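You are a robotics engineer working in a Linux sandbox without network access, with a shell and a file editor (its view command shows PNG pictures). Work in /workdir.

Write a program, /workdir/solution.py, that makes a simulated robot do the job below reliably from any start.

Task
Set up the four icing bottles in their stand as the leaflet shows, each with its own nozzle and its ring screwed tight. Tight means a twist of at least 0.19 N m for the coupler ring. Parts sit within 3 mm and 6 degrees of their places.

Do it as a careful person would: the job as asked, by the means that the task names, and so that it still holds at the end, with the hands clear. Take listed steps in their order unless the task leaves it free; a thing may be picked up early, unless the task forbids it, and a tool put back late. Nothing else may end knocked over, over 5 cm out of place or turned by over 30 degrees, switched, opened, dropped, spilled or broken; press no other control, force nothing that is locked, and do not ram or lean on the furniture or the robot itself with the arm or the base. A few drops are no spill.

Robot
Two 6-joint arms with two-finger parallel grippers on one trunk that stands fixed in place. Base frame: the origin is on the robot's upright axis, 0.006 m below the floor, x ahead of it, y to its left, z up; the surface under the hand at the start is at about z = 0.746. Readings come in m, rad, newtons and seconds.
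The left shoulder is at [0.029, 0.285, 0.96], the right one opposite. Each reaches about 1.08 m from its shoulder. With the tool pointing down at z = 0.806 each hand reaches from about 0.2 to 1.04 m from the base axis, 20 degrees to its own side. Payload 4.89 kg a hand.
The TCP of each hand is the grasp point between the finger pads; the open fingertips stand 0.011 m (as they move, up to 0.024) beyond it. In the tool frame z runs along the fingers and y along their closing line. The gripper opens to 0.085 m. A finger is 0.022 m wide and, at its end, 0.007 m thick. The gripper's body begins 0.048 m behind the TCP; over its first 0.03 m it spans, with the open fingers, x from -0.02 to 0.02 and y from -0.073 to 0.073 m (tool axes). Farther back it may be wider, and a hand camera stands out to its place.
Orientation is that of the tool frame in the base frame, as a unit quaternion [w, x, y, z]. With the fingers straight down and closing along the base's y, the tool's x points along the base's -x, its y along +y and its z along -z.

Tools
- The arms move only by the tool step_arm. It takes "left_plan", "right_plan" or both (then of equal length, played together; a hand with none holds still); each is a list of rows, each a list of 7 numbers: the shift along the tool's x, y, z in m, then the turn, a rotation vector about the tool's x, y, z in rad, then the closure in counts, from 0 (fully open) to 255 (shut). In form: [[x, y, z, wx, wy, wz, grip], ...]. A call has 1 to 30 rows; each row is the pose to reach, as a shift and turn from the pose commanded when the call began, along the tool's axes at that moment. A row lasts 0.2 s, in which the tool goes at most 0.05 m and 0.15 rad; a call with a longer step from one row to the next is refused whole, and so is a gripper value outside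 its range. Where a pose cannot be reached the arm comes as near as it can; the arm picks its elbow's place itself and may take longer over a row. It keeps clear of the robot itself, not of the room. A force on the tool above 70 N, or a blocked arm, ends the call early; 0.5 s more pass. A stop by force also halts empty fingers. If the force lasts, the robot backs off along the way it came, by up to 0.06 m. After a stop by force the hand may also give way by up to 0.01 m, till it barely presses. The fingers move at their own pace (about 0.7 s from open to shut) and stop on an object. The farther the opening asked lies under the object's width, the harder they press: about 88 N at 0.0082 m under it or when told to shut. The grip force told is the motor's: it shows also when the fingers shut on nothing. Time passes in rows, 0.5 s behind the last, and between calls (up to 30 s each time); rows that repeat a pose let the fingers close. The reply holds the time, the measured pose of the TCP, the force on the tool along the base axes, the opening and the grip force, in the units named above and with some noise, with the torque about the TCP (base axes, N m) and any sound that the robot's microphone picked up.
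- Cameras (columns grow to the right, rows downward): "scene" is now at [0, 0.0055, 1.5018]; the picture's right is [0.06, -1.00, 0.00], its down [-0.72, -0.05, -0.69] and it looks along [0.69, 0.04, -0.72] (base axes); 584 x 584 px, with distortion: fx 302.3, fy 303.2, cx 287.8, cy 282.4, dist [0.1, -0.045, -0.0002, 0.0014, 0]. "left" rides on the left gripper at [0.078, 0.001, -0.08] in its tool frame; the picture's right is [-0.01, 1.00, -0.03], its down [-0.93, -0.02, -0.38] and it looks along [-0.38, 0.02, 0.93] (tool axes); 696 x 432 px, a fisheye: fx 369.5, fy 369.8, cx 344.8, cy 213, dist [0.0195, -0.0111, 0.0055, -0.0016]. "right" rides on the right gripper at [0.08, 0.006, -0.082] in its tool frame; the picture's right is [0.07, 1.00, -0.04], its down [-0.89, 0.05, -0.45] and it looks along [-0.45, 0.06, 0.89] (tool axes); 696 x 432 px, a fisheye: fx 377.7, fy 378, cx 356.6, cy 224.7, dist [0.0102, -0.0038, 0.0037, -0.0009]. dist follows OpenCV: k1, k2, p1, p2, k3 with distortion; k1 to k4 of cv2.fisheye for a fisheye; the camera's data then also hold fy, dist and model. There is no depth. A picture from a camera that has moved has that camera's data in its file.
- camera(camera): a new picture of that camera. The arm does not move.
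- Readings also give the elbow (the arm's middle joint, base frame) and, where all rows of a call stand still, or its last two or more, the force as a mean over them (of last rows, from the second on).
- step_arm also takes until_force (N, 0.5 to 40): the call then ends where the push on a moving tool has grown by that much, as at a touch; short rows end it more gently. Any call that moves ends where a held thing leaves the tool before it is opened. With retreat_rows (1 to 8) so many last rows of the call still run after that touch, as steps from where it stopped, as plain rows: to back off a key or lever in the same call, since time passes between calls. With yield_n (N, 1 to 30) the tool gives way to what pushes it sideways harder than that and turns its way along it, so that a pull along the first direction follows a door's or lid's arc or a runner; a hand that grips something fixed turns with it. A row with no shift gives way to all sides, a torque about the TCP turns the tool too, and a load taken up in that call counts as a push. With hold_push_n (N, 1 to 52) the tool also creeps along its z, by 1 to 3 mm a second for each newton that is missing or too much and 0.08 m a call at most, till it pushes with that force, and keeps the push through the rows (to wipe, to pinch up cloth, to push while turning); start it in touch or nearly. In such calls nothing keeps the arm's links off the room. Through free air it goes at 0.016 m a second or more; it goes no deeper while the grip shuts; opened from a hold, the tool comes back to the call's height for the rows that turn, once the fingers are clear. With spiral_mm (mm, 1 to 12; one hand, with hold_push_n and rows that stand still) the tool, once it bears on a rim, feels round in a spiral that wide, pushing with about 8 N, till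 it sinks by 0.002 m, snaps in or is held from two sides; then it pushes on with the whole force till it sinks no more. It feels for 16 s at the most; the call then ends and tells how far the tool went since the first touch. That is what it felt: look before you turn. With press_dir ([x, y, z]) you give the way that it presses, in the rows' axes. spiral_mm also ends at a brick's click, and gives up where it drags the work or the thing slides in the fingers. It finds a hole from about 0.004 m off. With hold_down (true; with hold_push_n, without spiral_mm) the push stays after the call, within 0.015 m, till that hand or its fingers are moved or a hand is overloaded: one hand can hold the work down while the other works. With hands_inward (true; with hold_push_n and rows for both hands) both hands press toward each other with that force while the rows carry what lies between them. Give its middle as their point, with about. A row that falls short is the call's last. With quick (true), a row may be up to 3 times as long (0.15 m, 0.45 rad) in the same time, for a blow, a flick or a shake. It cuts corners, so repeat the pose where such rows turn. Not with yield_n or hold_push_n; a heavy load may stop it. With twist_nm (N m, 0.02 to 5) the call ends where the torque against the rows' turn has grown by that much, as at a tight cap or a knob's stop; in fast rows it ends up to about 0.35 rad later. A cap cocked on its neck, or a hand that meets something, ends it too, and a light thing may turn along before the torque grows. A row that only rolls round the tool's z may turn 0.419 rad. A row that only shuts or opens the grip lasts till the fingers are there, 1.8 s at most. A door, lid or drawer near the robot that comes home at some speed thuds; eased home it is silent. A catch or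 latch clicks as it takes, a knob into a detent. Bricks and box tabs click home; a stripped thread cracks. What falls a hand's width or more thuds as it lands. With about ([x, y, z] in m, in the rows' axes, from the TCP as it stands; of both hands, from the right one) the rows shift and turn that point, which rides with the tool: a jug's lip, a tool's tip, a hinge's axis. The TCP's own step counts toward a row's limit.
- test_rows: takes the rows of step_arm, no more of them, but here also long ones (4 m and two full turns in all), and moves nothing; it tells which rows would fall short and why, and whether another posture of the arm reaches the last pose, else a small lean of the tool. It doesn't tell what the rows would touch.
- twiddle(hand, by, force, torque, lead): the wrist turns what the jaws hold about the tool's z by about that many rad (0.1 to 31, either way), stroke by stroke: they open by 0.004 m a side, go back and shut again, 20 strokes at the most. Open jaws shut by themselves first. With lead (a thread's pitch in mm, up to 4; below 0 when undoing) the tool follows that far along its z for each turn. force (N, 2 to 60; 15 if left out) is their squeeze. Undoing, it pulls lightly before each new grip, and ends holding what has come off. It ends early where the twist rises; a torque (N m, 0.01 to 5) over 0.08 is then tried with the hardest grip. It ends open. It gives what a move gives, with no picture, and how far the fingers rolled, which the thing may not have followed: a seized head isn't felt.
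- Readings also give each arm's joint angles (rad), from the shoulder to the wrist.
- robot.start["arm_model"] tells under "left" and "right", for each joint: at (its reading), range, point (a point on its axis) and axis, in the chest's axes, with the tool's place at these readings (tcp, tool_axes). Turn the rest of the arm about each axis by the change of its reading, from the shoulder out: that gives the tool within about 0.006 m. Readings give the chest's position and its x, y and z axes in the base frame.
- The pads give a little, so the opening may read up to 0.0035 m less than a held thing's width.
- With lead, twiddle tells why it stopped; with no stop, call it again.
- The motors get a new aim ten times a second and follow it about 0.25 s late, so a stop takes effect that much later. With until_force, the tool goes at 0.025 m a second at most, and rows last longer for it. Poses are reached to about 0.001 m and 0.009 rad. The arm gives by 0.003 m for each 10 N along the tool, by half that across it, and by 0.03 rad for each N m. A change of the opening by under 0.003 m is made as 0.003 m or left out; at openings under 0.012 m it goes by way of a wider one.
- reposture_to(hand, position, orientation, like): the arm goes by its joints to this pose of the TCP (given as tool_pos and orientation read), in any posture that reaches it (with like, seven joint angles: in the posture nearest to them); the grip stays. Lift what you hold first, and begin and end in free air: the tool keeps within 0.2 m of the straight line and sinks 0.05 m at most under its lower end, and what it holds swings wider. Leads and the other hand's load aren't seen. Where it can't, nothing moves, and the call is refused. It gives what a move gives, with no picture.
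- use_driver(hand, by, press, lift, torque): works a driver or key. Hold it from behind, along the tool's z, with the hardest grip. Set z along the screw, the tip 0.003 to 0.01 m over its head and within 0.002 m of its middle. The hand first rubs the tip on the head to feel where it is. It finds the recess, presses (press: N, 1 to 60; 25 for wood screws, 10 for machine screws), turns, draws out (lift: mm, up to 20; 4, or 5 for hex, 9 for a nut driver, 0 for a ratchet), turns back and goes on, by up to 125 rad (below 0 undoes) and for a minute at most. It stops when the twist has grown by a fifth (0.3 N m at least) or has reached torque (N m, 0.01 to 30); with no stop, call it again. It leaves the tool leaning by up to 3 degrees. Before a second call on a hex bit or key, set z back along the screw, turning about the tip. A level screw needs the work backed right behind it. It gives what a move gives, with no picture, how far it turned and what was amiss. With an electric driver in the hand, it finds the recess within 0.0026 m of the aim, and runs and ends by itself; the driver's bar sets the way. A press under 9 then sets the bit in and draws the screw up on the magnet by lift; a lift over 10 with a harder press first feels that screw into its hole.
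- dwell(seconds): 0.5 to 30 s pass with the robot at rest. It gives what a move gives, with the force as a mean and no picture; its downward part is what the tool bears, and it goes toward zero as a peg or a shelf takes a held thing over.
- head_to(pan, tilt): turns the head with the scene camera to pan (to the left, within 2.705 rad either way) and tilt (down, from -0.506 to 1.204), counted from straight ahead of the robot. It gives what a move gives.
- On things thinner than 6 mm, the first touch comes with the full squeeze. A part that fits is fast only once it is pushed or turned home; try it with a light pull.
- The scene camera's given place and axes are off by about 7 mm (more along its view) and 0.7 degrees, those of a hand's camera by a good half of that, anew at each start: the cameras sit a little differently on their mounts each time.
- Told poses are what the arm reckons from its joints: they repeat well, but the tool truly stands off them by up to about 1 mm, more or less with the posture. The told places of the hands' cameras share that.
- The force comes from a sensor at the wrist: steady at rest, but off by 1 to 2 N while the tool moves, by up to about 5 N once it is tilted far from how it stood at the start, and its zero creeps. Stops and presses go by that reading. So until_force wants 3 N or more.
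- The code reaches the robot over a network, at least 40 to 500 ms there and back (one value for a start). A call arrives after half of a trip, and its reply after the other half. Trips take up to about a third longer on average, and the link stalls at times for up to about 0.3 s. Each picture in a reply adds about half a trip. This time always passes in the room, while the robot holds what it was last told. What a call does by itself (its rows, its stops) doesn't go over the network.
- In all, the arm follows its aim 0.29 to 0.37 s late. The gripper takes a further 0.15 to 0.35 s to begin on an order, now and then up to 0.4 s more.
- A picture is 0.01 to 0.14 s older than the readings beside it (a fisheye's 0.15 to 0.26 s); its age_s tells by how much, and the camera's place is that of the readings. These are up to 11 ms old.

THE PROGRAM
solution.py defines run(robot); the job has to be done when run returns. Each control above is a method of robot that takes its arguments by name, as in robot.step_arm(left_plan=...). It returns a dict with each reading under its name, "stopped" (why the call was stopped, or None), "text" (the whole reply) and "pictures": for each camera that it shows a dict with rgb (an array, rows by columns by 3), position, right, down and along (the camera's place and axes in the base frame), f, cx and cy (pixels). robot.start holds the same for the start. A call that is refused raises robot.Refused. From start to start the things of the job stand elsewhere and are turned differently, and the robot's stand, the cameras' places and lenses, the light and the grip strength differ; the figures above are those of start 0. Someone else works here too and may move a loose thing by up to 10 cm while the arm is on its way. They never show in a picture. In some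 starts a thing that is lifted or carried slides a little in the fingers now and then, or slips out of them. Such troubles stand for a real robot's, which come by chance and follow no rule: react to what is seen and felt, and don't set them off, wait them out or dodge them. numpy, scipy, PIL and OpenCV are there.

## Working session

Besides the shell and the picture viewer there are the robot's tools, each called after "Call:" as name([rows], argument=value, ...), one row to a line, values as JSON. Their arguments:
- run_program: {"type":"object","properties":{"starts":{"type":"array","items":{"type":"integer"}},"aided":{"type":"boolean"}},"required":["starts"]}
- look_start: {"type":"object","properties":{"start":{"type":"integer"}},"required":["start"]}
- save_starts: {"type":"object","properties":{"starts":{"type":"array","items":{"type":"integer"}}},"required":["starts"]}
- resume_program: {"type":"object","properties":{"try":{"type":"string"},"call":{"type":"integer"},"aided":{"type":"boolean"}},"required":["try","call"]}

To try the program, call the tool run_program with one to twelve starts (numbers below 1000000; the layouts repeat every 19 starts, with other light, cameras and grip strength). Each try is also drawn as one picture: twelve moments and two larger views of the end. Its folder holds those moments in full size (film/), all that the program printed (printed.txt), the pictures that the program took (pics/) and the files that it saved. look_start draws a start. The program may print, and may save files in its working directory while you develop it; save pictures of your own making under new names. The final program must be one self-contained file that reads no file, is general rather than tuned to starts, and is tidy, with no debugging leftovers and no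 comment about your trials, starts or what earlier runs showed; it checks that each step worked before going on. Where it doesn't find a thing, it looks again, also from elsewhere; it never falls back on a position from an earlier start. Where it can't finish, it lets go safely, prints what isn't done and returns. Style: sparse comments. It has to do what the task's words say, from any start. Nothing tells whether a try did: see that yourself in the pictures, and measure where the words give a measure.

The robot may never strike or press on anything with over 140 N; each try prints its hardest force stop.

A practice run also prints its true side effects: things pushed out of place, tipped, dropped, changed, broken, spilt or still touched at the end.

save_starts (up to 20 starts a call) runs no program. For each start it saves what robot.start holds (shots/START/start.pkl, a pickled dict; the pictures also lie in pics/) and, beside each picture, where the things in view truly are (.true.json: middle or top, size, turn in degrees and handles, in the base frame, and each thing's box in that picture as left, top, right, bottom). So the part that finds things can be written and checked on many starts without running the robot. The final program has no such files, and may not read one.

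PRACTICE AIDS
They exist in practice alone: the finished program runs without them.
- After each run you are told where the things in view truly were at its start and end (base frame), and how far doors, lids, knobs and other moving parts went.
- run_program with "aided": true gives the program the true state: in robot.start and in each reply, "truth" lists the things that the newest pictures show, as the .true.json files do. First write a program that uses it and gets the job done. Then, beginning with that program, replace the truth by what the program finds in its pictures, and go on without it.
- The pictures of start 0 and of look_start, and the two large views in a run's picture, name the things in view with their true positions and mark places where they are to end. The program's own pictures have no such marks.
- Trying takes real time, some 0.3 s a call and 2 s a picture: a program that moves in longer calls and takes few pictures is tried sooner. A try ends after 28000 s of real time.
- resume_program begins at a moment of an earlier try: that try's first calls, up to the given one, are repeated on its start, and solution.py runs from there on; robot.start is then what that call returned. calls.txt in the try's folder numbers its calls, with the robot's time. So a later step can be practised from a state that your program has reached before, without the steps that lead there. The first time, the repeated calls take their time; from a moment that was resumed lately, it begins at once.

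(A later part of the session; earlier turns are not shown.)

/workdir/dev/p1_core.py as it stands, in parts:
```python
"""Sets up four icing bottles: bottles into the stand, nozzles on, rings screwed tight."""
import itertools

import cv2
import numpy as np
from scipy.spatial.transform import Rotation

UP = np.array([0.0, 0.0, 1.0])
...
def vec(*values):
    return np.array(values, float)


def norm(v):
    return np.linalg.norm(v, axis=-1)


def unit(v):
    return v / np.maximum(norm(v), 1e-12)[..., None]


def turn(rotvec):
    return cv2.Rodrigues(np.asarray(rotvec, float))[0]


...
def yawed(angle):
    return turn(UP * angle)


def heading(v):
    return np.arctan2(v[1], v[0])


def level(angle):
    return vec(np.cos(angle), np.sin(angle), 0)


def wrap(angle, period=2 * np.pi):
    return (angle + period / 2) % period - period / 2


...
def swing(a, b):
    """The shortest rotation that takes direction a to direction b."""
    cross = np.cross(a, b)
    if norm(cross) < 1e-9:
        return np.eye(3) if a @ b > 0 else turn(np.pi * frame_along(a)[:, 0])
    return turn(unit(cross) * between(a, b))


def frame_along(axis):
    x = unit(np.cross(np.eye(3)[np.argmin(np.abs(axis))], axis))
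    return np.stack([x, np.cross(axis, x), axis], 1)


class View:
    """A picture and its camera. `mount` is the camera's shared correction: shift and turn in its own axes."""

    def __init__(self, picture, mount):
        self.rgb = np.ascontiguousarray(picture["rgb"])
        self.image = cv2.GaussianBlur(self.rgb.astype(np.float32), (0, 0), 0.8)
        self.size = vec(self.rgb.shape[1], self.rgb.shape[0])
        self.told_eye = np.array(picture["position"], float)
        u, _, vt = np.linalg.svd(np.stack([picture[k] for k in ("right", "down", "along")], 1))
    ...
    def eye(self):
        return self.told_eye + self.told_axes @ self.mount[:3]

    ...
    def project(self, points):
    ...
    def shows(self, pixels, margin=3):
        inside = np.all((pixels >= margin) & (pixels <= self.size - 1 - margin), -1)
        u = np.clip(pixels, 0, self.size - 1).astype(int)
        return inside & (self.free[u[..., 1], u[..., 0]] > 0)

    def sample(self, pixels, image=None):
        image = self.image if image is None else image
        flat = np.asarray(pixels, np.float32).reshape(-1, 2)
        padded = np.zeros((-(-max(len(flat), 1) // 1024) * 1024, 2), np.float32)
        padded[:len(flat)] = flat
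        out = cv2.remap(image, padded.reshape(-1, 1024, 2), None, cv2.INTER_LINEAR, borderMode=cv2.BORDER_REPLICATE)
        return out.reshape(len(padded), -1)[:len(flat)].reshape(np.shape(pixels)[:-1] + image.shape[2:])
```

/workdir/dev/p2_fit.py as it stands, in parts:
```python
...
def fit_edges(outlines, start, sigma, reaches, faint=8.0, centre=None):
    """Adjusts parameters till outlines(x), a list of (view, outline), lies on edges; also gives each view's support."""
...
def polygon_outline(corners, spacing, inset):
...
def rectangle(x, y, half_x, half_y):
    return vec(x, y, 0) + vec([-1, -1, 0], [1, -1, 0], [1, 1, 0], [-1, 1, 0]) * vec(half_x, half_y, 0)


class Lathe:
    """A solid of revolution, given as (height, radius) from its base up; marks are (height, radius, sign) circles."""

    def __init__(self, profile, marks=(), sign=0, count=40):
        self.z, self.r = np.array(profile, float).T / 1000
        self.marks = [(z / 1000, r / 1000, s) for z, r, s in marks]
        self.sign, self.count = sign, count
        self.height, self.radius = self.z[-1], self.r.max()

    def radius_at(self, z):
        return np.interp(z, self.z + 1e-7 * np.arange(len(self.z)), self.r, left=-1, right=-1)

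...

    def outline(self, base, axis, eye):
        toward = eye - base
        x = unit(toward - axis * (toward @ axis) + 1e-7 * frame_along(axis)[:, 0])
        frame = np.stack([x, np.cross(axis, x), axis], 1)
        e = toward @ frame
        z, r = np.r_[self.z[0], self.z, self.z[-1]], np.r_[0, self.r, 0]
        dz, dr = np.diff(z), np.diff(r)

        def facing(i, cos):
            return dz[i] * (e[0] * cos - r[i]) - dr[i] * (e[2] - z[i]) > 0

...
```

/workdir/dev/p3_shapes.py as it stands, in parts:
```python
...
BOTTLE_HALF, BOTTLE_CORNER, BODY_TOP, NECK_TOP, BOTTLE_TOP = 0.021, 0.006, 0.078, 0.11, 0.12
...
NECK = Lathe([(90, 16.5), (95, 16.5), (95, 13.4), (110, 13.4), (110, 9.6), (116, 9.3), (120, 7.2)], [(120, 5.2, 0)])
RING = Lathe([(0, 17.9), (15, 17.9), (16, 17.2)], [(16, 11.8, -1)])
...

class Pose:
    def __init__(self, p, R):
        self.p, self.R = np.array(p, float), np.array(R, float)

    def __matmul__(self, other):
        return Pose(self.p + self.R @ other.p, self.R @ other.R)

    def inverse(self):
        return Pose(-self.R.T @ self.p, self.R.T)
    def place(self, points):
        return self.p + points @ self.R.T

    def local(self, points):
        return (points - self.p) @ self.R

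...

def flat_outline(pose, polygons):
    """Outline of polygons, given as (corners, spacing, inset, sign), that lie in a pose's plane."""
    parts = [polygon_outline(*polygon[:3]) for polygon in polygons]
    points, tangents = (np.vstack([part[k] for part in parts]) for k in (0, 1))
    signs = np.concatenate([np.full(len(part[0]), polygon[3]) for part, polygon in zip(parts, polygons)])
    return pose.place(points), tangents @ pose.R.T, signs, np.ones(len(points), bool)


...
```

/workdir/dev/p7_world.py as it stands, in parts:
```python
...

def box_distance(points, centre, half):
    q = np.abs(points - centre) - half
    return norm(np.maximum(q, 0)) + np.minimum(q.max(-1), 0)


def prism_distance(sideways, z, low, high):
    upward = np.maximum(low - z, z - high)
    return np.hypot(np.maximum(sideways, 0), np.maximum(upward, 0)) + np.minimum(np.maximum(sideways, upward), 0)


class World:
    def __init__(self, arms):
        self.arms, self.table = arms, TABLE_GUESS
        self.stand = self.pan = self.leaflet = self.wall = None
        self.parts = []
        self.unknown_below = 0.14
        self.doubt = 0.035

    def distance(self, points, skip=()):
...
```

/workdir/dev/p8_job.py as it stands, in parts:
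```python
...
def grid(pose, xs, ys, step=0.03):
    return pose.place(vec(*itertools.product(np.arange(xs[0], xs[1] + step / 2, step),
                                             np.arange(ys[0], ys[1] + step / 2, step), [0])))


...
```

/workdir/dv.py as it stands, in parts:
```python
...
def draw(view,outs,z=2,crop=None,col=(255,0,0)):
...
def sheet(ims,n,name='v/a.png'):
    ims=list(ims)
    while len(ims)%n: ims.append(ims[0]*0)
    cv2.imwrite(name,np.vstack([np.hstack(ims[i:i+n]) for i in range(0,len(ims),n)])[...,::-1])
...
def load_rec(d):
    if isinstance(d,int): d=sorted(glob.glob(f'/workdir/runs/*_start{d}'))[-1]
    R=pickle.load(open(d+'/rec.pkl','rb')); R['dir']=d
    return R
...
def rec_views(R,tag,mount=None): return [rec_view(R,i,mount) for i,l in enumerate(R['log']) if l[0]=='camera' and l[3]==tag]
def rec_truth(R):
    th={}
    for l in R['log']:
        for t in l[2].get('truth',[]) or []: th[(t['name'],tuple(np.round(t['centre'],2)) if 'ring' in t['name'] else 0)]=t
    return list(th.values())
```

View /workdir/v/a.png

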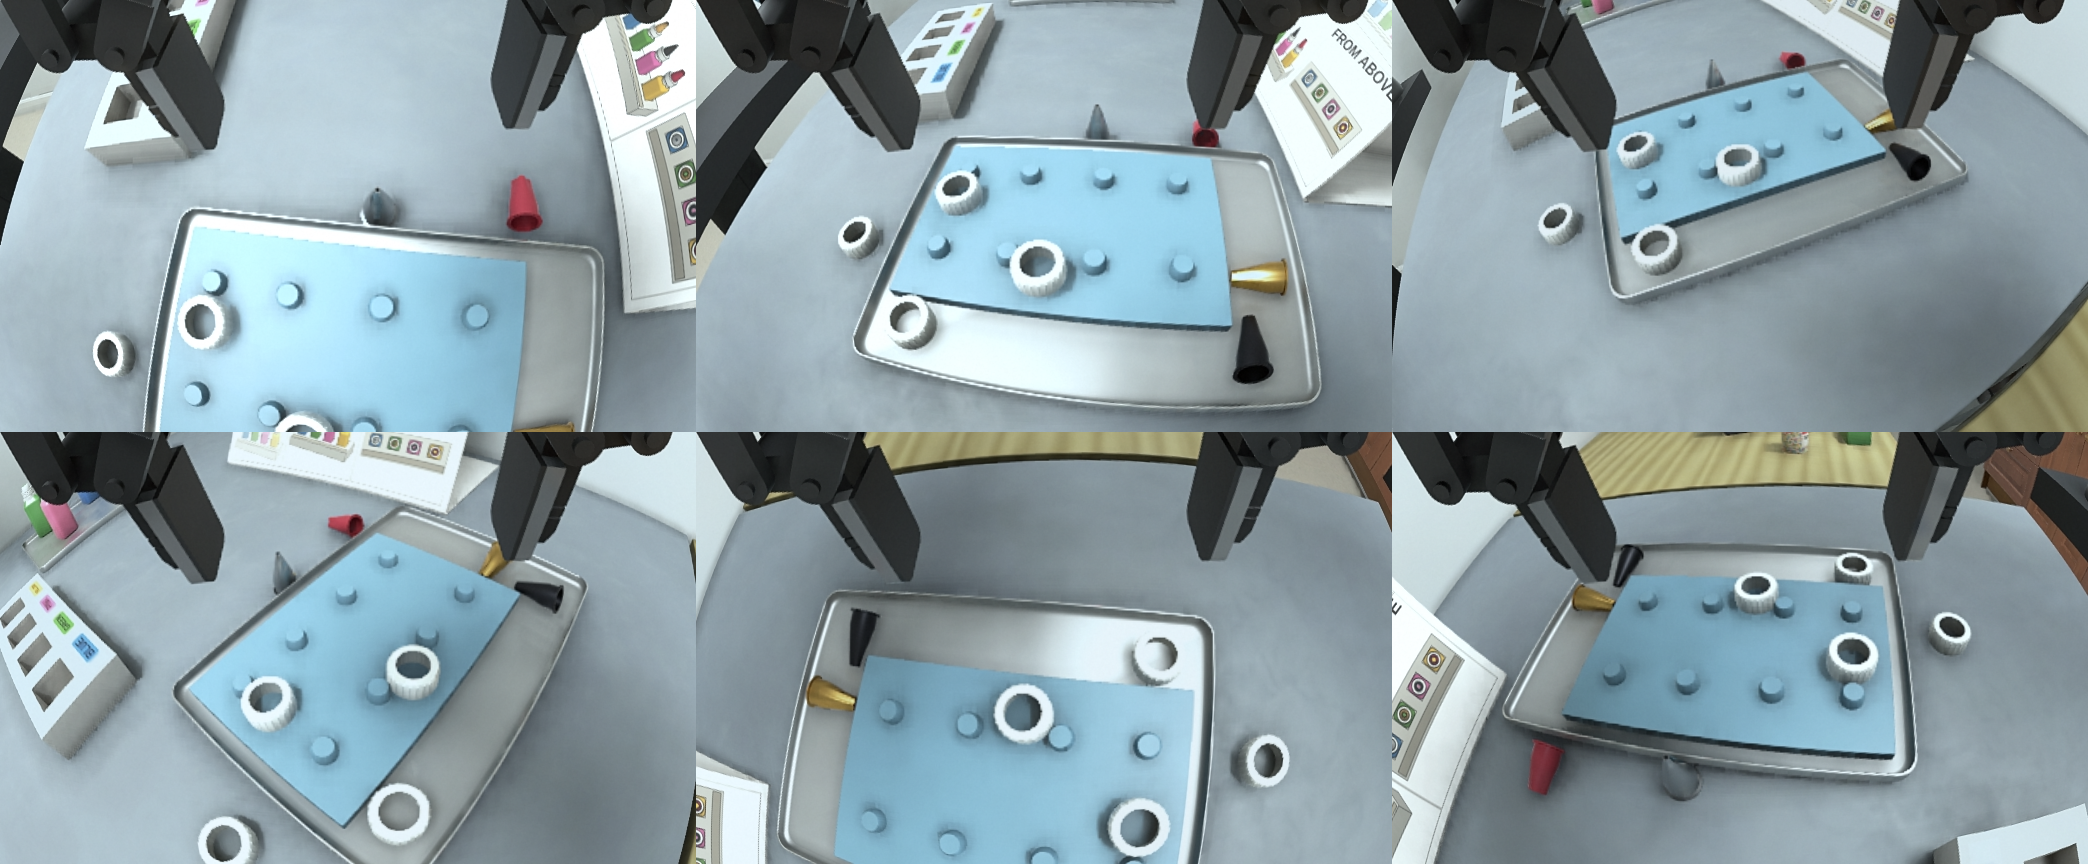

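View /workdir/v/b.png

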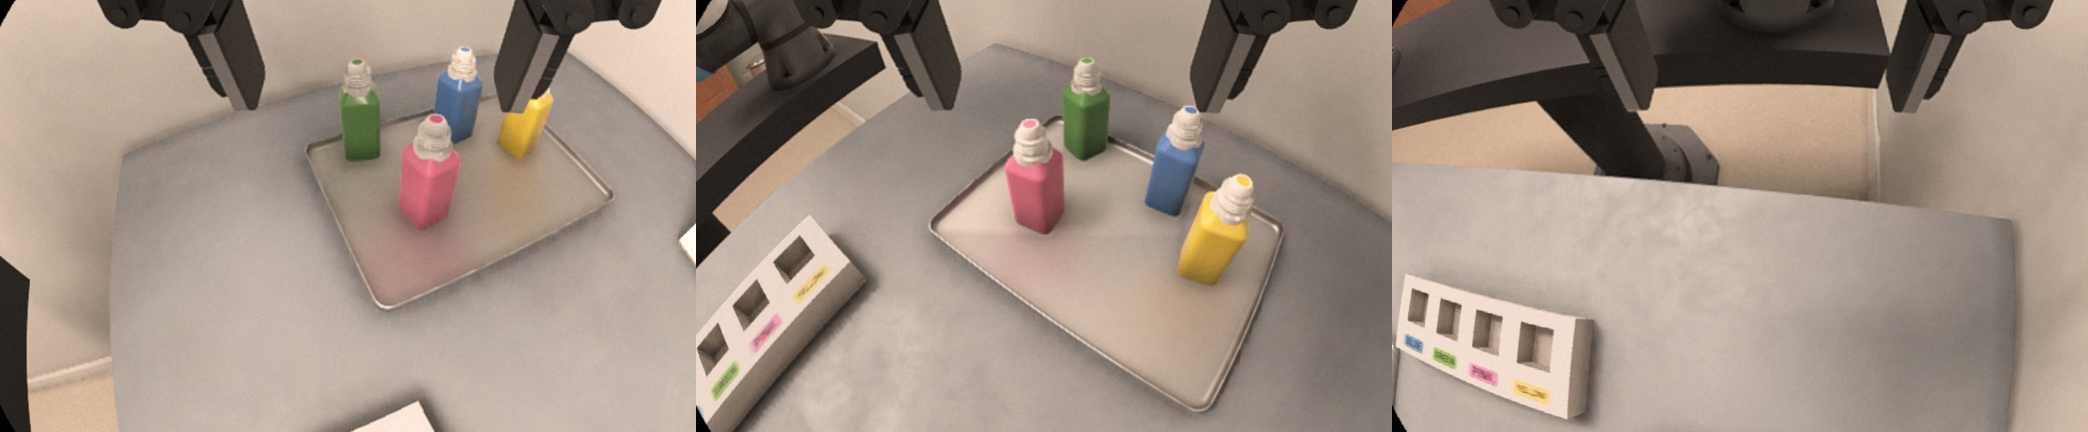

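Call:
run_program(starts=[52,53,54,55,56], aided=true)

```text
start 52: the program ran to its end; ended at 122 s after 54 calls; force stops 0; side effects: none; picture: runs/010_start52/film.png
truly, at the start (base frame, m): bottle stand middle [0.681, -0.008, 0.755], turned -5.0 degrees; blue icing bottle middle [0.744, 0.247, 0.799], turned 105.0 degrees; green icing bottle middle [0.595, 0.332, 0.799], turned 170.0 degrees; pink icing bottle middle [0.624, 0.426, 0.799], turned 171.0 degrees; yellow icing bottle middle [0.814, 0.245, 0.799], turned 20.0 degrees; round icing nozzle middle [0.721, -0.323, 0.77], turned 83.0 degrees; star icing nozzle middle [0.827, -0.398, 0.748], turned -180.0 degrees; petal icing nozzle middle [0.756, -0.208, 0.771], turned 54.0 degrees; drop icing nozzle middle [0.872, -0.276, 0.757], turned 153.0 degrees; coupler ring middle [0.631, -0.299, 0.757], turned -170.0 degrees; coupler ring middle [0.682, -0.404, 0.747], turned 99.0 degrees; coupler ring middle [0.539, -0.331, 0.743], turned -169.0 degrees; coupler ring middle [0.587, -0.199, 0.743], turned -56.0 degrees; bottle pan middle [0.713, 0.327, 0.742], turned -117.0 degrees; nozzle pan middle [0.74, -0.317, 0.747], turned -84.0 degrees
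truly, at the end (base frame, m): bottle stand middle [0.681, -0.008, 0.755], turned -5.0 degrees; blue icing bottle middle [0.744, 0.247, 0.799], turned 105.0 degrees; green icing bottle middle [0.595, 0.332, 0.799], turned 170.0 degrees; pink icing bottle middle [0.624, 0.426, 0.799], turned 171.0 degrees; yellow icing bottle middle [0.814, 0.245, 0.799], turned 20.0 degrees; round icing nozzle middle [0.721, -0.323, 0.77], turned 83.0 degrees; star icing nozzle middle [0.827, -0.398, 0.748], turned -180.0 degrees; petal icing nozzle middle [0.756, -0.208, 0.771], turned 54.0 degrees; drop icing nozzle middle [0.872, -0.276, 0.757], turned 153.0 degrees; coupler ring middle [0.631, -0.299, 0.757], turned -170.0 degrees; coupler ring middle [0.682, -0.404, 0.747], turned 99.0 degrees; coupler ring middle [0.539, -0.331, 0.743], turned -169.0 degrees; coupler ring middle [0.587, -0.199, 0.743], turned -56.0 degrees; nozzle pan middle [0.74, -0.317, 0.747], turned -84.0 degrees; leaflet middle [1.053, -0.065, 0.868], turned -91.0 degrees; bottle pan middle [0.713, 0.327, 0.742], turned -117.0 degrees
left 5 [ 0.6812 -0.0091  0.7754] -4.743350824845171 0.8888888888888888 [-0.0023  0.0018  0.0077 -0.0003  0.0033 -0.0048]
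scene [-0.0025  0.0005 -0.0034  0.0093 -0.012  -0.0057] [[230 230]]
right 5 [ 0.6818 -0.009   0.7756] -4.841247671298067 0.995575221238938 [-0.0023  0.0013 -0.0098  0.0024 -0.0039  0.002 ]
cpu 5 wall 86 calls 54

start 53: the program ran to its end; ended at 120 s after 53 calls; force stops 0; side effects: none; picture: runs/010_start53/film.png
truly, at the start (base frame, m): bottle stand middle [0.724, 0.056, 0.766], turned -177.0 degrees; blue icing bottle middle [0.787, 0.467, 0.81], turned 147.0 degrees; green icing bottle middle [0.843, 0.35, 0.81], turned -106.0 degrees; pink icing bottle middle [0.638, 0.359, 0.81], turned 130.0 degrees; yellow icing bottle middle [0.701, 0.335, 0.81], turned 127.0 degrees; round icing nozzle middle [0.958, -0.205, 0.771], turned -78.0 degrees; star icing nozzle middle [0.936, -0.151, 0.77], turned 33.0 degrees; petal icing nozzle middle [0.851, -0.085, 0.755], turned -10.0 degrees; drop icing nozzle middle [0.966, -0.308, 0.768], turned -13.0 degrees; coupler ring middle [0.612, -0.172, 0.754], turned 15.0 degrees; coupler ring middle [0.677, -0.232, 0.768], turned -48.0 degrees; coupler ring middle [0.725, -0.2, 0.768], turned -28.0 degrees; coupler ring middle [0.673, -0.347, 0.768], turned -54.0 degrees; nozzle pan middle [0.821, -0.238, 0.758], turned -87.0 degrees; bottle pan middle [0.75, 0.41, 0.753], turned -76.0 degrees
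truly, at the end (base frame, m): bottle stand middle [0.724, 0.056, 0.766], turned -177.0 degrees; blue icing bottle middle [0.787, 0.467, 0.81], turned 147.0 degrees; green icing bottle middle [0.843, 0.35, 0.81], turned -106.0 degrees; pink icing bottle middle [0.638, 0.359, 0.81], turned 130.0 degrees; yellow icing bottle middle [0.701, 0.335, 0.81], turned 127.0 degrees; round icing nozzle middle [0.958, -0.205, 0.771], turned -78.0 degrees; star icing nozzle middle [0.936, -0.151, 0.77], turned 33.0 degrees; petal icing nozzle middle [0.851, -0.085, 0.755], turned -10.0 degrees; drop icing nozzle middle [0.966, -0.308, 0.768], turned -13.0 degrees; coupler ring middle [0.612, -0.172, 0.754], turned 15.0 degrees; coupler ring middle [0.677, -0.232, 0.768], turned -48.0 degrees; coupler ring middle [0.725, -0.2, 0.768], turned -28.0 degrees; coupler ring middle [0.673, -0.347, 0.768], turned -54.0 degrees; nozzle pan middle [0.821, -0.238, 0.758], turned -87.0 degrees; bottle pan middle [0.75, 0.41, 0.753], turned -76.0 degrees
left 5 [0.7243 0.0562 0.7868] -177.21208794540252 0.9795918367346939 [ 0.0027 -0.0017  0.0052 -0.0067  0.0029 -0.0051]
scene [-0.0055 -0.0024  0.0068  0.0049 -0.0107  0.0085] [[230 230]]
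right 5 [0.7239 0.0569 0.7867] -177.2772859867063 1.0 [ 0.0005 -0.0049 -0.0047  0.0036  0.0033 -0.001 ]
cpu 4 wall 83 calls 53

start 54: the program ran to its end; ended at 127 s after 52 calls; force stops 0; side effects: none; picture: runs/010_start54/film.png
truly, at the start (base frame, m): bottle stand middle [0.575, -0.053, 0.761], turned 29.0 degrees; blue icing bottle middle [0.766, 0.258, 0.805], turned -13.0 degrees; green icing bottle middle [0.608, 0.396, 0.805], turned 0.0 degrees; pink icing bottle middle [0.617, 0.317, 0.805], turned 10.0 degrees; yellow icing bottle middle [0.719, 0.418, 0.805], turned 17.0 degrees; round icing nozzle middle [0.836, -0.374, 0.766], turned 70.0 degrees; star icing nozzle middle [0.684, -0.257, 0.775], turned 38.0 degrees; petal icing nozzle middle [0.829, -0.263, 0.767], turned 29.0 degrees; drop icing nozzle middle [0.751, -0.42, 0.763], turned -163.0 degrees; coupler ring middle [0.492, -0.313, 0.749], turned -164.0 degrees; coupler ring middle [0.542, -0.268, 0.763], turned -52.0 degrees; coupler ring middle [0.577, -0.448, 0.763], turned -8.0 degrees; coupler ring middle [0.674, -0.441, 0.76], turned -97.0 degrees; nozzle pan middle [0.712, -0.33, 0.753], turned -82.0 degrees; bottle pan middle [0.73, 0.34, 0.748], turned -106.0 degrees; sprinkles jar middle [0.563, -0.733, 0.776], turned -89.0 degrees
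truly, at the end (base frame, m): bottle stand middle [0.575, -0.053, 0.761], turned 29.0 degrees; blue icing bottle middle [0.766, 0.258, 0.805], turned -13.0 degrees; green icing bottle middle [0.608, 0.396, 0.805], turned 0.0 degrees; pink icing bottle middle [0.617, 0.317, 0.805], turned 10.0 degrees; yellow icing bottle middle [0.719, 0.418, 0.805], turned 17.0 degrees; round icing nozzle middle [0.836, -0.374, 0.766], turned 70.0 degrees; star icing nozzle middle [0.684, -0.257, 0.775], turned 38.0 degrees; petal icing nozzle middle [0.829, -0.263, 0.767], turned 29.0 degrees; drop icing nozzle middle [0.751, -0.42, 0.763], turned -163.0 degrees; coupler ring middle [0.492, -0.313, 0.749], turned -164.0 degrees; coupler ring middle [0.542, -0.268, 0.763], turned -52.0 degrees; coupler ring middle [0.577, -0.448, 0.763], turned -8.0 degrees; coupler ring middle [0.674, -0.441, 0.76], turned -97.0 degrees; nozzle pan middle [0.712, -0.33, 0.753], turned -82.0 degrees; leaflet middle [1.016, -0.02, 0.874], turned -94.0 degrees; bottle pan middle [0.73, 0.34, 0.748], turned -106.0 degrees
left 5 [ 0.5749 -0.0533  0.7811] 28.885815456977134 0.9952830188679245 [ 0.0023 -0.0026  0.0065  0.003   0.007   0.002 ]
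scene [ 0.003   0.0008 -0.0068  0.0015  0.0022 -0.0035] [[230 230]]
right 5 [ 0.575  -0.0532  0.7811] 28.97967577568845 1.0 [ 0.0006  0.0024 -0.0067  0.0026 -0.0055  0.0062]
cpu 5 wall 87 calls 52

start 55: the program ran to its end; ended at 102 s after 50 calls; force stops 0; side effects: none; picture: runs/010_start55/film.png
truly, at the start (base frame, m): bottle stand middle [0.51, 0.166, 0.764], turned 9.0 degrees; blue icing bottle middle [0.545, 0.49, 0.808], turned -71.0 degrees; green icing bottle middle [0.744, 0.326, 0.808], turned -37.0 degrees; pink icing bottle middle [0.625, 0.356, 0.808], turned 11.0 degrees; yellow icing bottle middle [0.327, 0.354, 0.804], turned -33.0 degrees; round icing nozzle middle [0.788, -0.265, 0.769], turned -48.0 degrees; star icing nozzle middle [0.794, -0.16, 0.757], turned -97.0 degrees; petal icing nozzle middle [0.631, -0.091, 0.766], turned 52.0 degrees; drop icing nozzle middle [0.674, -0.206, 0.776], turned 131.0 degrees; coupler ring middle [0.55, -0.173, 0.766], turned 155.0 degrees; coupler ring middle [0.608, -0.2, 0.766], turned -69.0 degrees; coupler ring middle [0.502, -0.309, 0.76], turned 106.0 degrees; coupler ring middle [0.612, -0.32, 0.761], turned 29.0 degrees; nozzle pan middle [0.667, -0.218, 0.755], turned -85.0 degrees; bottle pan middle [0.63, 0.393, 0.751], turned -106.0 degrees; leaflet middle [0.938, 0.122, 0.876], turned -86.0 degrees
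truly, at the end (base frame, m): bottle stand middle [0.51, 0.166, 0.764], turned 9.0 degrees; blue icing bottle middle [0.545, 0.49, 0.808], turned -71.0 degrees; green icing bottle middle [0.744, 0.326, 0.808], turned -37.0 degrees; pink icing bottle middle [0.625, 0.356, 0.808], turned 11.0 degrees; yellow icing bottle middle [0.327, 0.354, 0.804], turned -33.0 degrees; round icing nozzle middle [0.788, -0.265, 0.769], turned -48.0 degrees; star icing nozzle middle [0.794, -0.16, 0.757], turned -97.0 degrees; petal icing nozzle middle [0.631, -0.091, 0.766], turned 52.0 degrees; drop icing nozzle middle [0.674, -0.206, 0.776], turned 131.0 degrees; coupler ring middle [0.55, -0.173, 0.766], turned 155.0 degrees; coupler ring middle [0.608, -0.2, 0.766], turned -69.0 degrees; coupler ring middle [0.502, -0.309, 0.76], turned 106.0 degrees; coupler ring middle [0.612, -0.32, 0.761], turned 29.0 degrees; nozzle pan middle [0.667, -0.218, 0.755], turned -85.0 degrees; bottle pan middle [0.63, 0.393, 0.751], turned -106.0 degrees
left 5 [0.5106 0.1663 0.7841] 8.83273017419198 1.0 [ 0.0004 -0.0004  0.0064 -0.0059  0.008   0.0025]
scene [ 0.0007  0.0018 -0.0135  0.0016 -0.0028 -0.0044] [[230 230]]
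right 5 [0.5107 0.1663 0.7837] 8.28140748057112 0.995049504950495 [ 0.0001 -0.0017  0.0001  0.0071 -0.0044 -0.006 ]
cpu 5 wall 74 calls 50

start 56: the program ran to its end; ended at 153 s after 63 calls; force stops 0; side effects: none; picture: runs/010_start56/film.png
truly, at the start (base frame, m): bottle stand middle [0.695, 0.076, 0.75], turned 170.0 degrees; blue icing bottle middle [0.809, 0.413, 0.794], turned -148.0 degrees; green icing bottle middle [0.501, 0.311, 0.79], turned 96.0 degrees; pink icing bottle middle [0.871, 0.447, 0.794], turned -18.0 degrees; yellow icing bottle middle [0.745, 0.396, 0.794], turned 122.0 degrees; round icing nozzle middle [0.806, -0.328, 0.742], turned 51.0 degrees; star icing nozzle middle [0.824, -0.287, 0.764], turned -107.0 degrees; petal icing nozzle middle [0.746, -0.214, 0.766], turned 16.0 degrees; drop icing nozzle middle [0.921, -0.281, 0.752], turned 71.0 degrees; coupler ring middle [0.571, -0.318, 0.738], turned 161.0 degrees; coupler ring middle [0.682, -0.142, 0.752], turned -21.0 degrees; coupler ring middle [0.62, -0.165, 0.752], turned 147.0 degrees; coupler ring middle [0.675, -0.361, 0.75], turned -82.0 degrees; bottle pan middle [0.783, 0.366, 0.737], turned -86.0 degrees; nozzle pan middle [0.777, -0.247, 0.742], turned -85.0 degrees
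truly, at the end (base frame, m): bottle stand middle [0.695, 0.076, 0.75], turned 170.0 degrees; blue icing bottle middle [0.809, 0.413, 0.794], turned -148.0 degrees; green icing bottle middle [0.501, 0.311, 0.79], turned 96.0 degrees; pink icing bottle middle [0.871, 0.447, 0.794], turned -18.0 degrees; yellow icing bottle middle [0.745, 0.396, 0.794], turned 122.0 degrees; round icing nozzle middle [0.806, -0.328, 0.742], turned 51.0 degrees; star icing nozzle middle [0.824, -0.287, 0.764], turned -107.0 degrees; petal icing nozzle middle [0.746, -0.214, 0.766], turned 16.0 degrees; drop icing nozzle middle [0.921, -0.281, 0.752], turned 71.0 degrees; coupler ring middle [0.571, -0.318, 0.738], turned 161.0 degrees; coupler ring middle [0.682, -0.142, 0.752], turned -21.0 degrees; coupler ring middle [0.62, -0.165, 0.752], turned 147.0 degrees; coupler ring middle [0.675, -0.361, 0.75], turned -82.0 degrees; nozzle pan middle [0.777, -0.247, 0.742], turned -85.0 degrees; leaflet middle [1.066, 0.018, 0.863], turned -90.0 degrees
left 5 [0.695  0.075  0.7711] 170.1203904947645 0.995475113122172 [-0.001  -0.0026 -0.0094 -0.008   0.0001  0.0093]
scene [-0.002   0.0002 -0.0022  0.0051  0.0107  0.0122] [[230 230]]
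right 5 [0.6949 0.0758 0.77  ] 170.453190908674 0.634703196347032 [-0.0015 -0.002   0.0048 -0.0006 -0.0021  0.0017]
right 5 [0.6949 0.0755 0.7705] 170.4757291540391 0.9948717948717949 [-0.0017 -0.0021  0.0042 -0.0014 -0.0013  0.0013]
cpu 5 wall 103 calls 63
```

```bash
cd /workdir
cat > dev/p3b_bottle.tmp <<'E'
E
rm dev/p3b_bottle.tmp
cat > t5.py <<'E'
from dv import *
R=load_rec(49); T={t['name']:t for t in rec_truth(R)}
V=rec_views(R,'bottles')
ims=[]
for name in ('pink icing bottle','blue icing bottle'):
    t=T[name]; P=Pose(np.array(t['centre'])-.06*UP,yawed(np.radians(t['yaw'])))
    vs=sorted([v for v in V if v.shows(v.project(np.array(t['centre'])),60)],key=lambda v:norm(v.eye-P.p))[:3]
    for v in vs:
        pts=[P.place(polygon_outline(rectangle(0,0,h,h)+z*UP,.005,.006)[0]) for z,h in ((0,.021),(.078,.021))]
        ims.append(draw(v,pts+[NECK.outline(P.p,P.axis,v.eye)],3,(P.p+.065*UP,90),(0,0,0)))
sheet(ims,3)
E
python3 t5.py
```

```text
(no output)
```

View /workdir/v/a.png

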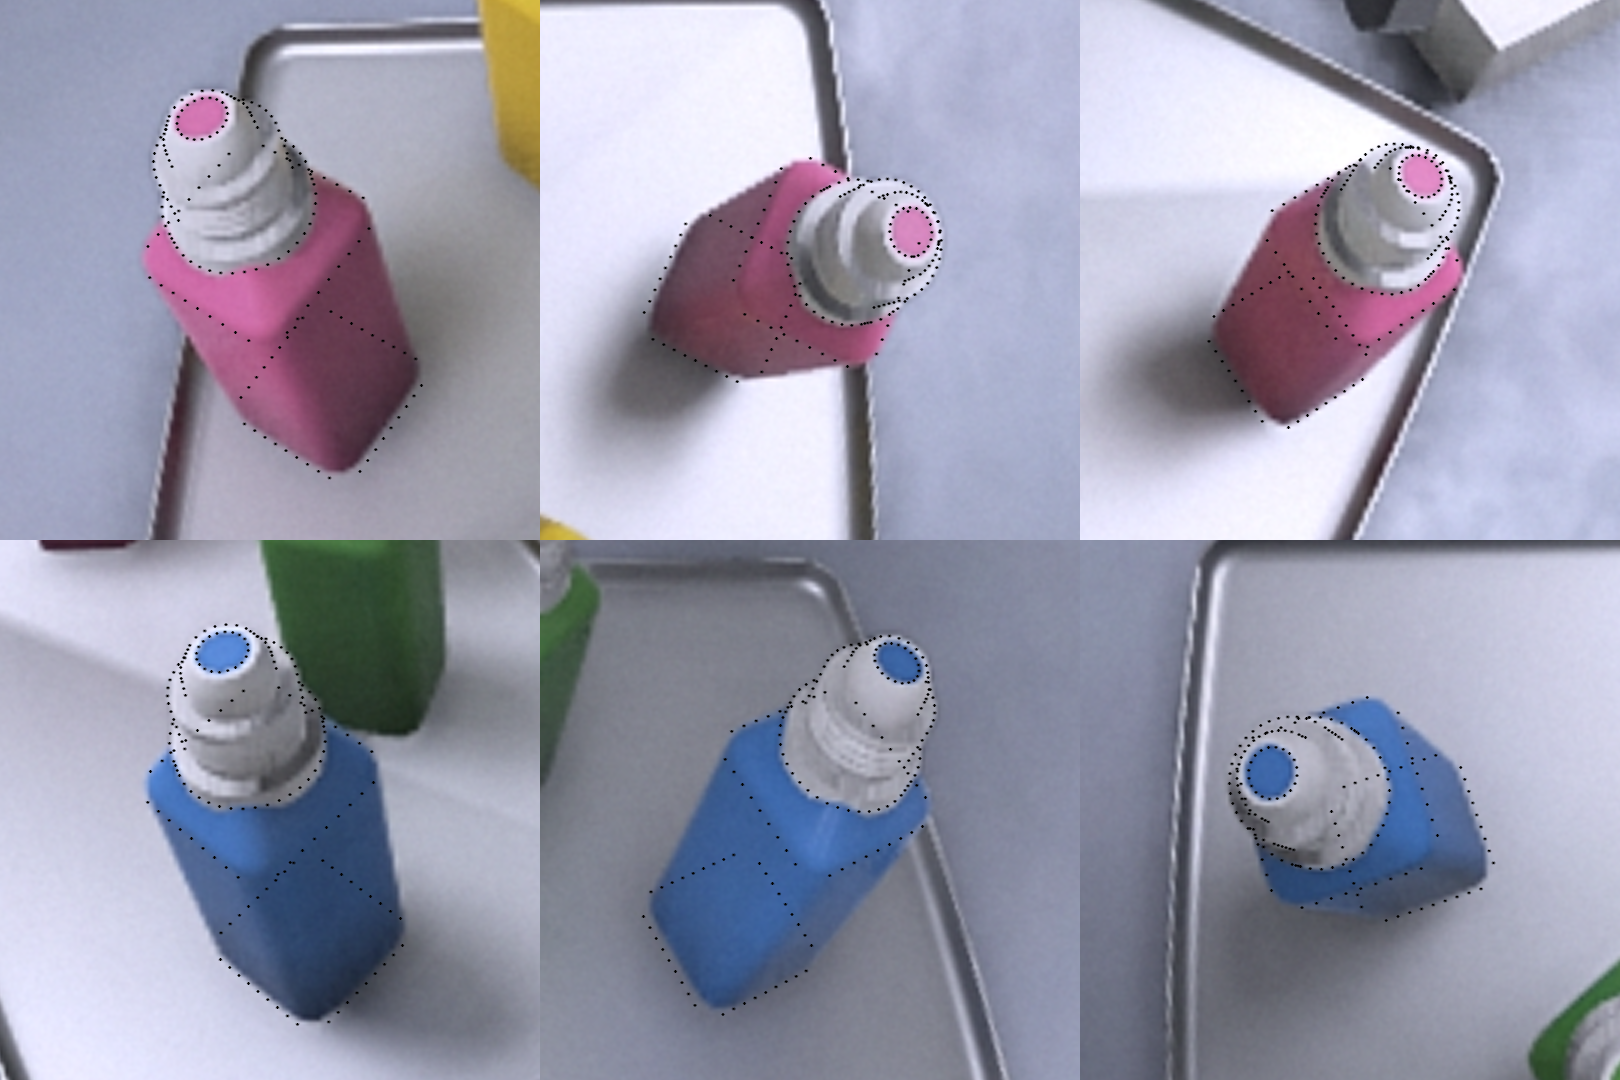

